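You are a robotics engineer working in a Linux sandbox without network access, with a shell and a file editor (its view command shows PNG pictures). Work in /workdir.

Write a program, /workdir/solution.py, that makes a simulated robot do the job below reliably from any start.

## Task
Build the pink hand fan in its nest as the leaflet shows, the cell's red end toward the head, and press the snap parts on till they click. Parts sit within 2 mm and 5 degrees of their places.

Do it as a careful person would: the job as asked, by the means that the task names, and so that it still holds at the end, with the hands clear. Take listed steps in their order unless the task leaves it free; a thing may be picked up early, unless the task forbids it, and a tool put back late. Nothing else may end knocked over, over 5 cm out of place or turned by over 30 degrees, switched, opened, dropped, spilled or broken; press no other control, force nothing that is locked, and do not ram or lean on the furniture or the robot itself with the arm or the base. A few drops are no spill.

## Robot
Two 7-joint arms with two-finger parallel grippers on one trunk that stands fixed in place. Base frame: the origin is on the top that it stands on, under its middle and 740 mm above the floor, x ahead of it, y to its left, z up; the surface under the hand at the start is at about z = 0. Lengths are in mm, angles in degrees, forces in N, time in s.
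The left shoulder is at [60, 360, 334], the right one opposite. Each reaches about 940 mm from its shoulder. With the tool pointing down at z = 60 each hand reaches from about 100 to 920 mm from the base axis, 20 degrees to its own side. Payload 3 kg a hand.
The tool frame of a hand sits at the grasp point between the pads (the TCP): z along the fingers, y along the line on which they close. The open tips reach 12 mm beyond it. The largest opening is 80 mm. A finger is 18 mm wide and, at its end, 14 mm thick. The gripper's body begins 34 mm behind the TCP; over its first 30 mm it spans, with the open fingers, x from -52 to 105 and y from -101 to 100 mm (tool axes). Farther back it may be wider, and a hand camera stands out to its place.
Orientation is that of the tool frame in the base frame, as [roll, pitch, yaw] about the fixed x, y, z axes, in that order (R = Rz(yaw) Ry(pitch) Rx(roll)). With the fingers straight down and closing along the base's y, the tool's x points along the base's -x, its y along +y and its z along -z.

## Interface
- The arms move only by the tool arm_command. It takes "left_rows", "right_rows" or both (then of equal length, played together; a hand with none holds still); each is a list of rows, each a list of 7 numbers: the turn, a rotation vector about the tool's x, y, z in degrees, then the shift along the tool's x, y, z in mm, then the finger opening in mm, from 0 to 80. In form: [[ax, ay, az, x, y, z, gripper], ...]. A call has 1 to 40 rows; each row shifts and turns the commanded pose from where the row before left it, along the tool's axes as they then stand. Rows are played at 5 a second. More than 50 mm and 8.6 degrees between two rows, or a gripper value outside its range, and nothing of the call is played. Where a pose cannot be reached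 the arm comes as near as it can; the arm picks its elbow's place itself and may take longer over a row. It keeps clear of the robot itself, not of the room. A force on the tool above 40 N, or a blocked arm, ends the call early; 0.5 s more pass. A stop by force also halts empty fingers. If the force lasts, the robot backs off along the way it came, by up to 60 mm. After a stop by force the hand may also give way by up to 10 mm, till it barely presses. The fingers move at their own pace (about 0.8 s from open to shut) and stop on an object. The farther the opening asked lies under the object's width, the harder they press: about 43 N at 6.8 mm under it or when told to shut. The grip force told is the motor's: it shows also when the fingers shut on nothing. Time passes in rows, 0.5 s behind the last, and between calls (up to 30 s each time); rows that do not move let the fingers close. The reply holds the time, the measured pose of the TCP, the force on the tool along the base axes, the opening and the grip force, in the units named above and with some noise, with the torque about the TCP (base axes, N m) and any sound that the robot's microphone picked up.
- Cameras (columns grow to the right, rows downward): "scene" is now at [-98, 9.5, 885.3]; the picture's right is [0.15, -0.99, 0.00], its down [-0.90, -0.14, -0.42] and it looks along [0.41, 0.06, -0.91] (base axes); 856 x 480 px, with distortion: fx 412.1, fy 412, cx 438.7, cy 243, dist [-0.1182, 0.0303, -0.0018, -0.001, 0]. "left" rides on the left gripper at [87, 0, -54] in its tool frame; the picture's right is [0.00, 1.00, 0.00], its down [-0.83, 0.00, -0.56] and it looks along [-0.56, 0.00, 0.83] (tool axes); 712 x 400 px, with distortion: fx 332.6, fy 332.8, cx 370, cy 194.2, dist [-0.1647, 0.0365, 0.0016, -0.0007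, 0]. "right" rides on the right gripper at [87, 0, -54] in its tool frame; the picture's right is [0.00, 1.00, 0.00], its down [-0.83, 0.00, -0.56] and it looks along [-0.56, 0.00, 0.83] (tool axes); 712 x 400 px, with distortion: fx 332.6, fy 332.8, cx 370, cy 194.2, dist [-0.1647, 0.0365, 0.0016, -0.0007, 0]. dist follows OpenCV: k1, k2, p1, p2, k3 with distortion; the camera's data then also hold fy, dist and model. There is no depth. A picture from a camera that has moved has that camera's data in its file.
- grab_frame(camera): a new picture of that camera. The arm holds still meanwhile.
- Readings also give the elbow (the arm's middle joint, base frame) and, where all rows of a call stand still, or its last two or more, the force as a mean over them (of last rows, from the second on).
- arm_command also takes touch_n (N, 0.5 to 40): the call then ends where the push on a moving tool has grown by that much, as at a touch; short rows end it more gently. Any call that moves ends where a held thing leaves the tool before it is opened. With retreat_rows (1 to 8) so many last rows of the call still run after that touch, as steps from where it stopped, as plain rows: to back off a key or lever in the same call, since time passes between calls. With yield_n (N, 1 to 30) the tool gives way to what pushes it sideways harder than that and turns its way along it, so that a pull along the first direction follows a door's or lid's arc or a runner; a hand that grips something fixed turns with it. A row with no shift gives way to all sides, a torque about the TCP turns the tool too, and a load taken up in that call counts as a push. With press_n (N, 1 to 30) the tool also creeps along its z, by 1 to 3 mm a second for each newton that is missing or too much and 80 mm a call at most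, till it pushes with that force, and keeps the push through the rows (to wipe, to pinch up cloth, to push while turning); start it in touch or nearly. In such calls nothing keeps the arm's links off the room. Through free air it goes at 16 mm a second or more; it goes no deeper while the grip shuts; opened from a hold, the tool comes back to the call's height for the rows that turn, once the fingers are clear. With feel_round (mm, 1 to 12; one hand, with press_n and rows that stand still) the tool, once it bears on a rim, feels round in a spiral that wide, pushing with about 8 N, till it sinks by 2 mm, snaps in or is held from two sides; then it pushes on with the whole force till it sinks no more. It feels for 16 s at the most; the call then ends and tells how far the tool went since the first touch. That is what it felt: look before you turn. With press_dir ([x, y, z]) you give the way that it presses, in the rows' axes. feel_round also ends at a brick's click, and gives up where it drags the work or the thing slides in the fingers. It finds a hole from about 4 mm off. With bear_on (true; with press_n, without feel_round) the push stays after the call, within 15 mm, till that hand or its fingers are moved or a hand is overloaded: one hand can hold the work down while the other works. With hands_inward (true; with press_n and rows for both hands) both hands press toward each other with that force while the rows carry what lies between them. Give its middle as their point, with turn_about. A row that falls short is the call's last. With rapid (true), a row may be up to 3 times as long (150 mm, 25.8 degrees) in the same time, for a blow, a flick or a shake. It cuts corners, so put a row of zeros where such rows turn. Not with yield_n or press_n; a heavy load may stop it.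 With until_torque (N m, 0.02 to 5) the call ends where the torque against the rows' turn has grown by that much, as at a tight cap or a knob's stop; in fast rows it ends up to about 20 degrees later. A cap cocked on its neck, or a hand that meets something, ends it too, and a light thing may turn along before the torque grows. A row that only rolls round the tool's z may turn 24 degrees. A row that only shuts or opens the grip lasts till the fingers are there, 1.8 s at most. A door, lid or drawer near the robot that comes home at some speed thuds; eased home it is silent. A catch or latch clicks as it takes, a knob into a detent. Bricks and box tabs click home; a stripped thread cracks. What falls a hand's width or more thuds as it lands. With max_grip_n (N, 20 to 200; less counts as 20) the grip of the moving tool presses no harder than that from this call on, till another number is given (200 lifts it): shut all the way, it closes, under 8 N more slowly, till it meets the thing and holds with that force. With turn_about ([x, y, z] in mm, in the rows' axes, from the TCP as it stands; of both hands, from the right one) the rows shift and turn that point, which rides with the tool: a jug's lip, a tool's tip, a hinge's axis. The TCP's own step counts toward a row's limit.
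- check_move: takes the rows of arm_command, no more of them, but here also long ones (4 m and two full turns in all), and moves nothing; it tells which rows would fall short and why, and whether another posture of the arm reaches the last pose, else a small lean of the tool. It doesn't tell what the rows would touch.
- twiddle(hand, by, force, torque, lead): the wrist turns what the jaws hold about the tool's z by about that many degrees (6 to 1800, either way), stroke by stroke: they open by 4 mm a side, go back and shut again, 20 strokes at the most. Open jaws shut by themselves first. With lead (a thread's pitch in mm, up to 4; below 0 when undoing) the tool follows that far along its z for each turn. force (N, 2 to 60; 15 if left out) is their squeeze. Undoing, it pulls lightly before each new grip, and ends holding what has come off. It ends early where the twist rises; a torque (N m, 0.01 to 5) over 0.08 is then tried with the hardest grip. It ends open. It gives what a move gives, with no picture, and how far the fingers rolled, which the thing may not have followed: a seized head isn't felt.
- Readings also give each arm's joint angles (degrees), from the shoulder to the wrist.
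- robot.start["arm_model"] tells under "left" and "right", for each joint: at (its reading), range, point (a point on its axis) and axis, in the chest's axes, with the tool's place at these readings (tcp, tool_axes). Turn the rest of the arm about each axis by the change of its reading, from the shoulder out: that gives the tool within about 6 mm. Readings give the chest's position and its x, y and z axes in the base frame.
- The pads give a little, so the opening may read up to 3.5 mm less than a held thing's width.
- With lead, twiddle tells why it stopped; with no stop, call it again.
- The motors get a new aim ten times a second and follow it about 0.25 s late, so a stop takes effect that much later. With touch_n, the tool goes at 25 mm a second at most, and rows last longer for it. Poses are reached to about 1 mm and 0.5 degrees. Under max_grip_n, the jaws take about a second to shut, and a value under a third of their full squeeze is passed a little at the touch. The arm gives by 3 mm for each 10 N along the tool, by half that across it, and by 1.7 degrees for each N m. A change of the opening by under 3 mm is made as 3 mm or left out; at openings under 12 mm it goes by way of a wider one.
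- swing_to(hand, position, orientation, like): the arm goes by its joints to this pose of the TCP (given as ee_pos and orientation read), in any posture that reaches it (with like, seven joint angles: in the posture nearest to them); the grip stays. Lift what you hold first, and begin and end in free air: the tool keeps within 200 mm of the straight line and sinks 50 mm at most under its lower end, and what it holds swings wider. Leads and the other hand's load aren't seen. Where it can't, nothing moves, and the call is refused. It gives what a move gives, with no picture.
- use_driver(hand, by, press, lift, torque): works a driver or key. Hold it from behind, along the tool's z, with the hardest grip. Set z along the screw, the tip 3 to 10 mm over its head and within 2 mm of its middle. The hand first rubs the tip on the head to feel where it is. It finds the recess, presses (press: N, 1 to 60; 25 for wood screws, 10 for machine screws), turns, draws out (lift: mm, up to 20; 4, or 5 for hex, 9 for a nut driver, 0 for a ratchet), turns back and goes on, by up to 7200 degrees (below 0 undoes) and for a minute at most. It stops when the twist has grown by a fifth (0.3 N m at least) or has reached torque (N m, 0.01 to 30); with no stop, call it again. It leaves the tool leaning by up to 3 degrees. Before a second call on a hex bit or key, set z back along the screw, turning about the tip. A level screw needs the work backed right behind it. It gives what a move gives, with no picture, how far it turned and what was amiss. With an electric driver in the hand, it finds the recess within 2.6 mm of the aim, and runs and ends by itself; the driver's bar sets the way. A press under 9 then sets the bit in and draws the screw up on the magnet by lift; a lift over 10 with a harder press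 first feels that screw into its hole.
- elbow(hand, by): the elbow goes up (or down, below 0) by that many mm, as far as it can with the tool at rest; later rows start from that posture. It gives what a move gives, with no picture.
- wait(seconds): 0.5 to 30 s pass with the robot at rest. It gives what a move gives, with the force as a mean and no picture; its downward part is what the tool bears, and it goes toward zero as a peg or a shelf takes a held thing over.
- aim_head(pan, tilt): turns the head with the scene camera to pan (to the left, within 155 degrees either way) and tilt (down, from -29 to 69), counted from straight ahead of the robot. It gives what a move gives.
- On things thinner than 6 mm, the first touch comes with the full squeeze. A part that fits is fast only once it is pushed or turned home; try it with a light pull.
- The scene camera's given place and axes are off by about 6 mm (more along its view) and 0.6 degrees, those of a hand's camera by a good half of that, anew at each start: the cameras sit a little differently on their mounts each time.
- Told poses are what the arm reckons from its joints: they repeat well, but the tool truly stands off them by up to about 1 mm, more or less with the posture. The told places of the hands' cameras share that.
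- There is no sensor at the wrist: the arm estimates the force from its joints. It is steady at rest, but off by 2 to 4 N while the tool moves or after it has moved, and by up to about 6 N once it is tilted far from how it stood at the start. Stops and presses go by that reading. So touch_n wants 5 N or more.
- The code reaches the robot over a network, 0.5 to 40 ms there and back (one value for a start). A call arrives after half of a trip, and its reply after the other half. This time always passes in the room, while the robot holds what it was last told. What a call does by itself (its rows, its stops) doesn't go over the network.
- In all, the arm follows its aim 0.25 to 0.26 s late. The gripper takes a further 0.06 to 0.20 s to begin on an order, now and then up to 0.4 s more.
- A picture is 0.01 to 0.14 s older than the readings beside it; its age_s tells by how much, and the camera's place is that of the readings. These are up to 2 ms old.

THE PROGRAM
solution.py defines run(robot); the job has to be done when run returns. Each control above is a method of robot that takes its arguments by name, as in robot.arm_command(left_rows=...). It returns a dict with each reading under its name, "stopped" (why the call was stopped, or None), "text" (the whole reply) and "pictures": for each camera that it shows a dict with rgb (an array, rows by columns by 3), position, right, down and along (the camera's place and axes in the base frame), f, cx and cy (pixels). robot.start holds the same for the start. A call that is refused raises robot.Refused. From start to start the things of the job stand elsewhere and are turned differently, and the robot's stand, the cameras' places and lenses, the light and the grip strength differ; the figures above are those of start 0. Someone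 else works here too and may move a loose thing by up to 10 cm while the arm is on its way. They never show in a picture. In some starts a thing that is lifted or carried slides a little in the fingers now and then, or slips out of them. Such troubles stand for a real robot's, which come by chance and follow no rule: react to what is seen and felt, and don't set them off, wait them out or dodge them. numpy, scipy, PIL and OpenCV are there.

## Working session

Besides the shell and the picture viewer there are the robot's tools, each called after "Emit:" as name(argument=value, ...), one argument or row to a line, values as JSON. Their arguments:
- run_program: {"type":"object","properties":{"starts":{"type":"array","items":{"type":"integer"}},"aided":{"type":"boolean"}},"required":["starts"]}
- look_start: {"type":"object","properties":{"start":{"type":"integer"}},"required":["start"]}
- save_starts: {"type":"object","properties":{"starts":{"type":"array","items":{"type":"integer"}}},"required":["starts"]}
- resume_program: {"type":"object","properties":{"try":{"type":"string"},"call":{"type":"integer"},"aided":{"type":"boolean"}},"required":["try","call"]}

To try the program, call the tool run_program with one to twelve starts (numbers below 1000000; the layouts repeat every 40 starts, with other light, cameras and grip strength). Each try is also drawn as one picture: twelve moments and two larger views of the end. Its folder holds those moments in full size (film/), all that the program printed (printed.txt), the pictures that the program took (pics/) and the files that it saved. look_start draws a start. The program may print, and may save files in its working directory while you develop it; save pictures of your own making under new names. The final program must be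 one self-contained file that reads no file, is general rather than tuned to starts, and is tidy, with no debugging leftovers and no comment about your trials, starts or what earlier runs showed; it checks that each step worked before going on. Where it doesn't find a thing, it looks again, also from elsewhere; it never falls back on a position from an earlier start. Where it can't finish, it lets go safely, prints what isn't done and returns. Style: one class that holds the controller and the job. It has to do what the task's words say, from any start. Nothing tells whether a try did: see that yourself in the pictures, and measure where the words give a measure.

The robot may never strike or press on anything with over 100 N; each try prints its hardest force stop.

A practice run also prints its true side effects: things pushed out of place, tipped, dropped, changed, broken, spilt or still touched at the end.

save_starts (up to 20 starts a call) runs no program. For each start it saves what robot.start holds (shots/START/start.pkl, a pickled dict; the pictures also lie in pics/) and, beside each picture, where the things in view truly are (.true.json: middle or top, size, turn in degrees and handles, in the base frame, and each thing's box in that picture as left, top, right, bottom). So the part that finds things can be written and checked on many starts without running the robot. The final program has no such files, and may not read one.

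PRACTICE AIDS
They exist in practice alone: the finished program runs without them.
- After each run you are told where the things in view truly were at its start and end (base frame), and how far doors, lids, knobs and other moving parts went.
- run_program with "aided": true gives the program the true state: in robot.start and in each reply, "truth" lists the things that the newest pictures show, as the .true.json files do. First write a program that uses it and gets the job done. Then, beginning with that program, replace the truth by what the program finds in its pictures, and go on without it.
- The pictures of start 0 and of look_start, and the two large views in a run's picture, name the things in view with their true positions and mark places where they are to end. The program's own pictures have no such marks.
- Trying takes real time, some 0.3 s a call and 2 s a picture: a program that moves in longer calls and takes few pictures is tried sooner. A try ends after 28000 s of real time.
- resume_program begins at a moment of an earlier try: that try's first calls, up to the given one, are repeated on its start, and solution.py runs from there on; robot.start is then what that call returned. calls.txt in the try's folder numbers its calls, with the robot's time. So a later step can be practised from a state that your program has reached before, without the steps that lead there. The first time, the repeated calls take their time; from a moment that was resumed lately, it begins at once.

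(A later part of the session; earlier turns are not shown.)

```bash
cd /workdir; dev/sm 027 | head -120
```

```text
## 027_start121
  route left [319. 456. 163.] None 0 0.4
 unsure back shell True
  REFUSED swing_to left [347. 430.  74.]
  route left [ 68. 178.  63.] None 0 1.3
  route left [ 64. 176.  63.] None 0 1.3
  route left [ 68. 178.  63.] None 0 1.7
  route left [ 59. 175.  63.] None 0 1.1
  REFUSED swing_to left [414. 219.  64.]
  REFUSED swing_to left [472. 241. 179.]
  REFUSED swing_to left [286. 430.  83.]
## 027_start124
  route left [505. 344.  87.] None 0 0.8
 unsure front guard False
  REFUSED swing_to left [ 241. -313.  194.]
 search -> False
  REFUSED swing_to left [ 241. -313.  194.]
  route right [ -99. -120.  194.] None 0 2.2
 search -> False
  REFUSED swing_to left [ 241. -313.  194.]
 search -> False
Stopped: the front guard was not found. Not fitted: front guard, badge, cell, switch board, handle shell, push
## 027_start125
  REFUSED swing_to left [378. 571.  64.]
 unsure back shell False
 search -> True
  STOP 175 swing_to stopped : the held thing left the tool
 insert False ([457.0, 168.0, 7.0], [0.0, 14.0], 13.0, 0)
 insert False ([413.0, 331.0, 72.0], [65.0, 79.0], 31.0, 0)
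 grip rotor None 4.4
  STOP 190 swing_to stopped : the held thing left the tool
 unsure rotor False
 search -> False
## 027_start129
  REFUSED swing_to left [347. 360. 670.]
  REFUSED swing_to left [304.  29.  87.]
  REFUSED swing_to left [384. 192.  70.]
## 027_start130
 take False 60 42.9 0.0
 unsure badge False
 search -> True
 unsure badge False
 search -> True
 unsure badge False
 search -> True
 unsure badge True
 unsure badge False
 search -> True
## 027_start133
 unsure switch board False
 search -> True
  REFUSED swing_to left [377. 128. 105.]
  REFUSED swing_to right [383. -95. 109.]
## 027_start141
 unsure switch board False
 search -> True
  REFUSED swing_to left [360. 456.  65.]
  REFUSED swing_to left [353. 447.  57.]
  REFUSED swing_to left [358. 454.  63.]
  REFUSED swing_to left [360. 456.  65.]
  REFUSED swing_to left [355. 449.  59.]
  REFUSED swing_to left [360. 456.  65.]
  REFUSED swing_to left [355. 449.  59.]
  REFUSED swing_to left [354. 448.  57.]
## 027_start147
  REFUSED swing_to left [437. 305.  69.]
  REFUSED swing_to left [463. 291.  83.]
  REFUSED swing_to left [345. 473. 111.]
 search -> True
 unsure motor False
 search -> True
 take False 183 38.6 0.0
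  REFUSED swing_to left [478. 670. 150.]
  REFUSED swing_to left [ 199. -142.  151.]
  REFUSED swing_to left [195. -85.  90.]
## 027_start148
 unsure cell True
 take False 284 79.6 0.1
  REFUSED swing_to left [ 113. -209.   62.]
## 027_start152
 unsure back shell False
 search -> True
 unsure back shell False
 search -> True
 unsure back shell True
  route left [ -11. -102.   59.] None 0 0.7
  route left [  -4. -109.   57.] None 0 0.8
  route right [  -4. -109.   57.] None 0 0.5
 take False 250 49.6 0.0
  REFUSED swing_to right [ 379. -406.   71.]
## 027_start174
 unsure back shell True
 search -> True
  REFUSED swing_to right [378. -76. 100.]
 unsure handle shell True
## 027_start180
  REFUSED swing_to right [ 356. -113.   93.]
 take False 407 78.7 0.1
 grip push button None 0.7
Stopped: the push button can't be reached. Not fitted: push button.
```

```bash
cd /workdir; wc dev/src/*; cat dev/src/80_job*
```

```text
   16    67   471 dev/src/00_head.py
   76   245  2013 dev/src/10_geom.py
  124   913  6446 dev/src/20_arm.py
  193  1443 10637 dev/src/30_edges.py
  148  1295  9789 dev/src/40_parts.py
  122   862  6458 dev/src/50_maps.py
  249  1431 12869 dev/src/60_class.py
  191  1447 11919 dev/src/70_calib.py
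  439  2891 24890 dev/src/80_job.py
 1558 10594 85492 total
class FanBuilder(FanBuilder):  #JOIN
    # ------------------------------------------------------------ taking and setting down

    def seat_plan(self, side, name, in_hand):
        """The easiest way for an arm to hold a part over its seat: cost, posture and the part's yaw there."""
        bodies, in_tool, options = self.obstacles(name), np.r_[HAND_BALLS, finger_balls(PARTS[name].main.width)], []
        for yaw in PARTS[name].turns:
            goal = self.nest @ self.fan @ PARTS[name].seat @ shift(yaw=yaw) @ inv(in_hand)
            posture, cost = self.posture_for(side, [shift(z=HOVER) @ goal, goal], bodies, in_tool)
            options.append((cost + 0.3 * abs(wrapped(yaw_of(goal @ DOWN) - yaw_of(self.nest))), posture, yaw))
        return min(options, key=lambda option: option[0])

    def plain_grips(self, name):
        """Grips square to a part, from which it can go straight to its seat."""
        main = PARTS[name].main
        for yaw in main.yaws:
            tool = self.places[name] @ main_grip(name, yaw)
            if clearance(placed(tool, HAND_BALLS[:, :3]), HAND_BALLS[:, 3], COLUMNS).min() > 2:
                yield SimpleNamespace(tool=tool, width=main.width, odd=0, plain=True, sweep=0, drawn=None)

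    def leaning_grips(self, name):
        """Grips for a part in a tight spot.

        In some the hand stands to one side, wide open, and a finger sweeps the part to its middle.
        A steep grip, or one with little of the part between the pads, only draws it out.
        """
        pose, part, asides = self.places[name], PARTS[name], np.arange(0, 9.1, 0.5)
        outward = min((pose[:3, 3] - SHOULDER[side] for side in SIDES), key=norm)
        heading = np.degrees(np.arctan2(outward[1], outward[0])) if part.round else yaw_of(pose)
        styles = [(0, 0), (10, 0), (-10, 0)] + [(0, 1), (0, -1)] * bool(part.round and pose[2, 3] < 2)
        for way, pitch, (roll, sweep) in product(part.spare, (0, 12, -12, 22, -22, 28, -28, 33, -33, 42, 48), styles):
            sines, sweep = np.abs(np.sin(np.radians([pitch, roll]))), sweep * (32 - way.width / 2)
            tips, top = placed(pose, [(way.x, 0, way.tips), (way.x, 0, way.top)])
            tips[2] += sines @ (8, way.width / 2 + 20)
            for yaw, skew in product(way.yaws, (0, 10, -10) if abs(pitch) > 25 else (0,)):
                tool = shift(*tips, heading + yaw + skew) @ DOWN @ turn(1, pitch) @ turn(0, roll) @ shift(0, sweep, -TIP)
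                back = -np.sign(pitch) * unit(tool[:3, 0] * (1, 1, 0))
                centres = placed(tool, HAND_BALLS[:, :3]) + asides[:, None, None] * back
                allowed = asides[clearance(centres, HAND_BALLS[:, 3], COLUMNS).min(1) > 0.8]
                if not len(allowed):
                    continue
                tool = shift(*allowed[0] * back) @ tool
                depth = TIP - placed(inv(tool), top)[2] - sines[1] * way.width / 2
                odd = (3 * tilt_of(inv(pose) @ tool @ DOWN) + 2 * abs(roll) + 3 * abs(skew) + abs(way.x - part.main.x)
                       + 10 * allowed[0] + 30 * max(0, 4.5 - depth) + 80 * (way.width != part.main.width) + 70 * bool(sweep))
                draws = pitch and pose[2, 3] < 2 and (depth < 2.5 or allowed[0] > 5 or pitch > 40)
                if depth > (0.5 if draws else 2.5):
                    drawn = shift(*20 * back + (0, 0, 0.5)) @ tool if draws else None
                    yield SimpleNamespace(tool=tool, width=way.width, odd=odd, plain=False, sweep=sweep, drawn=drawn)

    def clear_grips(self, name, grips):
        """Those of some grips that keep clear of other things, each with the fingers' opening, easiest first."""
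        point, clear = self.places[name][None, :3, 3], []
        others = [body for body in self.obstacles(name) if clearance(point, 300.0, [body])[0] < 0]
        for grip, slack in product(grips, (15, 9)):
            opening = grip.width + slack + 2 * abs(grip.sweep)
            hand = np.concatenate([HAND_BALLS, *map(finger_balls, {opening, grip.width + slack})])
            poses = [grip.tool, grip.tool @ shift(z=-20)] + [grip.drawn] * (grip.drawn is not None)
            path = np.array([placed(pose, hand[:, :3]) for pose in poses])
            gap = np.minimum(self.gaps(path, hand[:, 3], others), path[..., 2] - hand[:, 3] + 10 * (hand[:, 2] > -20))
            gap = (gap - 2 * (hand[:, 2] < -20)).min()
            if gap > 1:
                hover = grip.tool @ shift(z=-HOVER)
                blind = self.is_hidden(placed(grip.tool, (0, -grip.sweep, 0)), hover)
                cost = grip.odd + 10 * max(0, 8 - gap) + 2 * (15 - slack) + 100 * blind
                clear.append(SimpleNamespace(**vars(grip), opening=opening, hover=hover, hand=hand, blind=blind, cost=cost))
        return sorted(clear, key=lambda grip: grip.cost)

    def is_barred(self, side, tool):
        """Whether a grip like this one has failed before."""
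        return any(side == other and norm(tool - bad) < 6 and tilt_of(inv(bad) @ tool) < 4
                   and abs(yaw_of(inv(bad) @ tool)) < 10 for other, bad in self.barred)

    def choose_grip(self, name, for_seat, leaning=True):
        """The best clear and reachable way to take a part, or None."""
        pose, part, onward, options = self.places[name], PARTS[name], {}, []
        upright = tilt_of(pose) < 3 and pose[2, 3] < 2
        for grips in (self.plain_grips(name), self.leaning_grips(name) if leaning else ()):
            for grip in self.clear_grips(name, grips):
                least = min(onward.values(), default=0) if grip.plain else 400
                if options and grip.cost + least * for_seat > min(option.cost for option in options):
                    break
                for side in (side for side in self.nest_for if not self.is_barred(side, grip.tool)):
                    posture, effort = self.posture_for(side, [grip.hover, grip.tool], self.obstacles(), grip.hand)
                    if posture is None:
                        continue
                    option = SimpleNamespace(**vars(grip), side=side, posture=posture)
                    option.part = shift(*grip.sweep * grip.tool[:3, 1]) @ pose
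                    if part.round and name not in TURNS:
                        option.part = option.part @ shift(yaw=yaw_of(inv(pose) @ grip.tool @ DOWN))
                    direct = for_seat and upright and grip.plain and not grip.blind
                    way = side, direct, part.round or (inv(grip.tool) @ pose)[0, 0] > 0
                    if way not in onward:
                        onward[way] = min(400, self.seat_plan(side, name, inv(grip.tool) @ option.part)[0]) if direct else 400
                    stretch = max(0, norm((grip.tool[:3, 3] - SHOULDER[side])[:2]) - 620)
                    option.direct = onward[way] < 400
                    option.cost += effort + 0.5 * stretch + onward[way] * for_seat
                    options.append(option)
            if options and min(option.cost for option in options) < 250 + 400 * for_seat:
                break
        return min(options, key=lambda option: option.cost, default=None)

    def look_down_on(self, name):
        """A view of a part from well above, with whichever hand gets there."""
        point = self.places[name][:3, 3]
        for distance in (200, 280):
            for side in sorted(self.nest_for, key=lambda side: abs(norm((point - SHOULDER[side])[:2]) - 450)):
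                view = self.view_from(side, point, distance, range(0, 360, 45))
                if view:
                    return view
        return None

    def hover_over(self, name, for_seat):
        """Finds a part, measures it from close by and returns the grip over which a hand then stands, or None."""
        view, sure, blocked = None, False, 0
        for _ in range(14):
            if name not in self.places and not self.search(name):
                return None
            grip = self.choose_grip(name, for_seat)
            there = grip is not None and view is not None and self.stands_over(grip)
            if grip is None or (not sure and (there or grip.blind)):
                blocked += grip is None
                view = self.look_down_on(name) if blocked < 4 else None
                if view is None and grip is None:
                    return None
            else:
                self.set_fingers(grip.side, grip.opening)
                if there and self.can_glide(grip.side, grip.tool):
                    grip.view = view
                    return grip
                if there or not (self.take_turn(grip.side) and self.travel(grip.side, grip.posture)):
                    self.barred.append((grip.side, grip.tool))
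                    continue
                if grip.blind:
                    continue
                view = self.snap(grip.side)
            sure = view is not None and self.examine(view, name)
        return None

    def stands_over(self, grip):
        way = inv(self.tool(grip.side)) @ grip.hover
        return (norm(way[:3, 3]) < 15 and norm(turn_vector(way)) < 20
                and np.abs(self.joints(grip.side) - grip.posture).max() < 30)

    def note_loose(self):
        """Enters the part that leaves the hand as lying below it."""
        pose = self.tool(self.held.side) @ self.held.pose
        self.places[self.held.name] = shift(*pose[:2, 3], 0, yaw_of(pose))
        self.held = None

    def holds(self):
        """Whether the fingers still stand at the held part's width."""
        if self.held and abs(self.state[self.held.side + "_grip_width"] - self.held.width + 1) > 4:
            self.note_loose()
        return self.held is not None

    def take(self, name, grip):
        """Goes down on a part, grips and lifts it, and tells whether it is in the hand."""
        side = grip.side
        if all(self.glide(side, grip.tool @ shift(z=-rise), 5, touch_n=8) for rise in (32, 6)):
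            self.glide(side, grip.tool, 2, touch_n=8)
        if norm(self.tool(side)[:3, 3] - grip.tool[:3, 3]) < 3:
            self.set_fingers(side, 0)
            in_hand = inv(self.tool(side)) @ grip.part
            in_hand[1, 3] -= placed(in_hand, placed(inv(grip.part) @ grip.tool, (0, 0, TIP)))[1]
            self.held = SimpleNamespace(side=side, name=name, pose=in_hand, width=grip.width)
        if not self.holds():
            self.set_fingers(side, grip.opening)
            self.barred.append((side, grip.tool))
        elif grip.drawn is not None:
            self.glide(side, grip.drawn, 3, touch_n=8)
            self.note_loose()
            self.set_fingers(side, grip.opening)
        else:
            del self.places[name]
            if grip.direct:
                self.measure_grip(grip, self.snap(side))
        for goal in (self.tool(side) @ shift(z=-30), grip.hover):
            self.glide(side, goal, 10)
        return self.holds()

    def measure_grip(self, grip, view):
        """Measures how a part sits in the fingers, from the views of it before and after they shut."""
        held, tool = self.held, self.tool(grip.side)
        before, after, stood = inv(grip.view.pose) @ tool, inv(view.pose) @ tool, inv(tool) @ grip.part

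        def poses_for(numbers):
            x, y, z, yaw, y_before, yaw_before = numbers
            return [before @ shift(x, y_before, z, yaw_before) @ stood, after @ shift(x, y, z, yaw) @ held.pose]

        turning = 0.6 if held.name in TURNS else 0.01
        numbers, share, _ = fit_edges([grip.view, view], MODELS[held.name], poses_for,
                                      [1.5, 0.3, 0.08, turning, 0.5, turning], (8, 5, 3, 2.5))
        if share > 0.55:
            held.pose = shift(*numbers[:4]) @ held.pose
        held.view, held.gripped = view, held.pose

    def follow_slide(self, view):
        """Finds how the held part has slid between the pads since it was gripped; False if that can't be told."""
        held, camera = self.held, inv(self.mount[self.held.side])
        model, best, scores = posed(camera @ held.gripped, MODELS[held.name]), np.zeros(3), []
        for reach, step in ((0, 1), ((9, 12, 0), 0.6), ((1.5, 1.5, 6), 0.75), ((0.5, 0.5, 1), 0.25)):
            tries = best + list(product(*(np.arange(-far, far + 0.01, step) for far in np.broadcast_to(reach, 3))))
            slides = [shift(x, 0, z + TIP - 4) @ turn(1, pitch) @ shift(z=4 - TIP) for x, z, pitch in tries]
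            merit = follow(held.view, view, model, camera @ slides @ inv(camera)) - np.abs(tries) @ (0.04, 0.004, 0.01)
            best, slide = tries[merit.argmax()], slides[merit.argmax()]
            scores.append(merit.max())
        slid = scores[-1] > scores[0] + 0.07
        held.pose = slide @ held.gripped if slid else held.gripped
        return scores[-1] > 0.3 and not (slid and (abs(best[0]) > 4 or abs(best[2]) > 3))

    def lower(self, side, goal, overshoot, shy=np.eye(4)):
        """Lowers the hand toward a pose and a little beyond until it touches; returns how far above the pose it is."""
        self.glide(side, shy @ shift(z=35) @ goal)
        for pose, step in ((shy @ shift(z=21), 4), (shift(z=17), 2), (shift(z=11), 3), (shift(z=-overshoot), 1.5)):
            if not self.glide(side, pose @ goal, step, touch_n=7):
                break
        return self.tool(side)[2, 3] - goal[2, 3]

    def let_go(self, side, slack=9):
        """Opens the fingers a little and draws the hand up."""
        self.set_fingers(side, self.state[side + "_grip_width"] + slack)
        self.held = None
        self.glide(side, shift(z=HOVER) @ self.tool(side), 12)

    def is_handy(self, name, places):
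        """Whether, with the loose things at these places, a part can go straight to its seat when its turn comes."""
        now = self.built, self.places
        self.built, self.places = list(PARTS)[:list(PARTS).index(name)], places
        grip = self.choose_grip(name, True, leaning=False)
        self.built, self.places = now
        return grip is not None and grip.direct and grip.cost < 450

    def free_spots(self):
        """Postures and tool poses that stand the held part on the mat, first those from which it is handy."""
        side, name, main = self.held.side, self.held.name, PARTS[self.held.name].main
        bodies, in_tool = self.obstacles() + COLUMNS, self.tool_balls(side)
        spots = placed(self.nest, [(x, y, 0) for x in range(-300, 100, 25) for y in range(-500, 401, 25)])
        elsewhere = norm((spots - self.tool(side)[:3, 3])[:, :2], axis=1) > 75
        spots = spots[elsewhere & (self.gaps(spots + (0, 0, 5), 35.0, bodies) > 0)]
        awkward = {arm: 2 * np.maximum(np.abs(norm((spots - SHOULDER[arm])[:, :2], axis=1) - 480) - 140, 0) for arm in SIDES}
        onward = [awkward[arm] + min(400, self.seat_plan(arm, name, inv(main_grip(name, yaw)))[0])
                  for arm in self.nest_for for yaw in main.yaws[:2]]
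        cramped = np.maximum(240 - cdist(spots[:, :2], [(0, 0), *(SHOULDER[arm][:2] for arm in SIDES)]).min(1), 0)
        cost = 0.2 * norm(spots - self.tool(side)[:3, 3], axis=1) + np.min(onward, 0) + awkward[side] / 2 + 2 * cramped
        hand = np.r_[HAND_BALLS + (0, 0, 0, 8), finger_balls(main.width + 16) + (0, 0, 0, 14)]
        ground = balls(range(-180, 71, 10), range(-60, 61, 10), (3,), 10)
        around = np.r_[ground[clearance(ground[:, :3], 7.0, MODELS[name]) < 0],
                       np.c_[placed(main_grip(name, 0), hand[:, :3]), hand[:, 3]]]
        order, unhandy = np.argsort(cost), []
        for first in range(0, len(order), 8):
            options = []
            for i, yaw in product(order[first:first + 8], yaw_of(self.nest) + np.arange(0, 360, 45)):
                pose = shift(*spots[i], yaw) @ shift(-main.x)
                if self.gaps(placed(pose, around[:, :3]), around[:, 3], bodies).min() > 0:
                    goal = pose @ inv(self.held.pose)
                    posture, effort = self.posture_for(side, [shift(z=HOVER) @ goal, goal], bodies, in_tool)
                    options += [(cost[i] + effort, pose, posture, goal)] * (posture is not None)
            for _, pose, posture, goal in sorted(options, key=lambda option: option[0])[:5]:
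                if len(unhandy) < 40 and self.is_handy(name, {**self.places, name: pose}):
                    yield posture, goal
                else:
                    unhandy.append((posture, goal))
        yield from unhandy

    def put_aside(self):
        """Stands the held part on a free spot of the mat; False if it is lost on the way."""
        side, name = self.held.side, self.held.name
        for posture, goal in islice(self.free_spots(), 12):
            arrived = self.travel(side, posture)
            if not self.holds():
                return False
            if arrived and self.can_glide(side, goal):
                self.lower(side, goal, 8)
                kept = self.holds()
                if kept:
                    self.note_loose()
                self.let_go(side, 14)
                return kept
        raise RuntimeError(f"there is no room to set the {name} down")

    # ------------------------------------------------------------ fitting the parts

    def fit_fan(self, view):
        """The pose of the back shell, which has some play in the nest, or of its place there, as a hand's view shows it."""
        fan = [body for name in self.built for body in posed(PARTS[name].seat, MODELS[name])]
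        covers, nest = [solid(body.corners) for body in fan], self.nest_for[view.camera]
        fit = fit_pose([view], NEST + posed(self.fan, covers), nest, [1.2, 1.2, 0.6, 0.02, 0.02, 0.2], (8, 5, 3, 2.5))
        nest = fit.pose if fit.share > 0.6 and fit.count > 40 else nest
        if fan:
            shell = len(MODELS["back shell"])
            blocks = posed(shift(z=-PLATE), [solid(body.corners) for body in NEST])
            fit = fit_pose([view], blocks + fan[:shell] + covers[shell:], nest @ shift(z=PLATE),
                           [0.5, 0.8, 0.02, 0.01, 0.01, 0.4], (4, 2.5, 2.5))
            self.fan = inv(nest) @ fit.pose if fit.share > 0.6 else shift(z=PLATE)
        return nest @ self.fan

    def press(self, side, limit, lowest, rest):
        """Pushes down, harder by steps, until it clicks, the push reaches a limit or the tool sinks to a height."""
        for _ in range(16):
            self.call("arm_command", **{side + "_rows": [[0, 0, 0, 0, 0, 1.2, self.opening[side]]]})
            if self.clicked or self.force(side)[2] - rest > limit or self.tool(side)[2, 3] < lowest:
                break
        slack = max(0.0, self.force(side)[2] - rest) / 3.2
        self.call("arm_command", **{side + "_rows": [[0, 0, 0, 0, 0, -slack, self.opening[side]]]})

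    def seat(self, yaw, feel):
        """Measures the held part and its seat from above and lowers the one into the other.

        Returns the tool's pose for the seated part, or None with the hand raised again.
        """
        side, name, part = self.held.side, self.held.name, PARTS[self.held.name]
        above, view = self.tool(side), self.snap(side)
        if not self.holds() or not self.follow_slide(view):
            return None
        view.covers = view.covers + posed(inv(self.mount[side]) @ self.held.pose, MODELS[name])
        fan = self.fit_fan(view)
        goal = fan @ part.seat @ shift(yaw=yaw) @ inv(self.held.pose)
        if not self.can_glide(side, goal):
            return None
        height = self.lower(side, goal, 3, shift(*-part.shy * fan[:3, 0]))
        if feel and part.snaps + 2 < height < part.snaps + 10 and self.holds():
            self.call("arm_command", **{side + "_rows": [[0] * 7] * 3}, press_n=8, feel_round=3)
            height = self.tool(side)[2, 3] - goal[2, 3]
        if height < part.snaps + 2 and self.holds():
            return goal
        self.glide(side, shift(z=20) @ self.tool(side), 5)
        self.glide(side, above, 10)
        return None

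    def insert(self):
        """Brings the held part to its seat, presses it home and lets go of it. Tells whether that worked."""
        side, name, part = self.held.side, self.held.name, PARTS[self.held.name]
        _, posture, yaw = self.seat_plan(side, name, self.held.pose)
        if posture is None or not self.travel(side, posture):
            return False
        self.clicked, rest, goal = False, self.force(side)[2], None
        for feel in (False, False, True):
            if goal is None and self.holds():
                goal = self.seat(yaw, feel)
        if goal is None:
            return False
        seated = goal @ self.held.pose
        self.press(side, 28 if part.snaps else 15, goal[2, 3] - 1.5, rest)
        self.let_go(side)
        if part.snaps and not self.clicked:
            top = pose_of(placed(seated, (0, 0, part.thumb[0] + TIP)), goal[:3, :3])
            self.set_fingers(side, part.thumb[1])
            self.lower(side, top, 1)
            self.press(side, 33, top[2, 3] - 3, rest)
            proud = self.tool(side)[2, 3] - top[2, 3]
            self.glide(side, shift(z=HOVER) @ goal, 12)
            if not self.clicked and abs(proud) > 1:
                self.places[name] = shift(z=max(proud, 0)) @ seated
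                return False
        self.built.append(name)
        return True

    def move_aside(self, name, only_if_askew=False):
        """Moves a part to a free spot of the mat and tells whether it now lies there."""
        for _ in range(5):
            grip = self.hover_over(name, False)
            if grip is None:
                return False
            if only_if_askew and tilt_of(grip.part) < 3 and grip.part[2, 3] < 2:
                return True
            if self.take(name, grip) and self.put_aside():
                return True
        return False

    def clear_the_way(self):
        """Moves the parts aside that lie on the nest, on or against other things, or too near the fan to come."""
        for name, part in PARTS.items():
            if name not in self.places:
                continue
            corners = np.concatenate([body.corners for body in posed(self.places[name], MODELS[name])]) * (1, 1, 0)
            gap = clearance(corners, 0.0, posed(self.nest @ shift(z=-5), NEST[:1])).min()
            if gap < 39 and name != "back shell" and not self.is_handy(name, {name: self.places[name]}):
                self.move_aside(name)
            elif part.rides or gap < -4:
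                self.move_aside(name, only_if_askew=True)

    def culprits(self, name):
        """The loose parts that may be in the way of one that can't be reached, or lie on one that can't be found."""
        others = [other for other in PARTS if other in self.places and other != name]
        if name not in self.places:
            return [other for other in others if PARTS[other].rides]
        apart = {other: norm((self.places[other] - self.places[name])[:2, 3]) for other in others}
        return sorted((other for other in others if apart[other] < 150), key=apart.get)

    def install(self, name):
        """Takes a part and fits it, over again where something goes amiss."""
        moved = set()
        for _ in range(9):
            grip = self.hover_over(name, True)
            if grip is None:
                other = next((other for other in self.culprits(name) if other not in moved), None)
                if other is None:
                    raise RuntimeError(f"the {name} " + ("can't be reached" if name in self.places else "was not found"))
                moved.add(other)
                self.move_aside(other)
            elif self.take(name, grip) and grip.direct and self.insert():
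                return
            if self.holds():
                self.put_aside()
        raise RuntimeError(f"the {name} would not go into its place")

    def build(self):
        """Does the whole job, and says what is left where it can't."""
        try:
            self.get_bearings()
            for side in SIDES:
                self.rise(side)
            for side in SIDES:
                self.calibrate(side)
            self.survey()
            self.clear_the_way()
            for name in PARTS:
                self.install(name)
            print("The fan is built.")
        except (RuntimeError, self.robot.Refused) as trouble:
            print(f"Stopped: {trouble}. Not fitted: {', '.join(name for name in PARTS if name not in self.built)}.")
        if self.holds():
            self.set_down()
        for side in SIDES:
            self.park(side)

    def set_down(self):
        """Lets go of the held part on a free spot or, failing that, on whatever lies below the hand."""
        try:
            self.put_aside()
        except (RuntimeError, self.robot.Refused):
            side = self.held.side
            self.glide(side, shift(z=-150) @ self.tool(side), 4, touch_n=7)
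            self.let_go(side)


def run(robot):
    FanBuilder(robot).build()
```

```bash
cd /workdir; cat dev/tl; ls runs | grep 027; grep -n "" runs/027_start125/log.txt | sed -n '150,330p' | cut -c1-170
```

```text
#!/bin/bash
# tl RUN START PATTERN [N]: log from the first line matching PATTERN
awk -v p="$3" 'f||$0~p{f=1;print}' /workdir/runs/$1_start$2/log.txt | cut -c1-${5:-170} | head -${4:-40}
027_start121
027_start124
027_start125
027_start129
027_start130
027_start133
027_start141
027_start147
027_start148
027_start152
027_start174
027_start180
```

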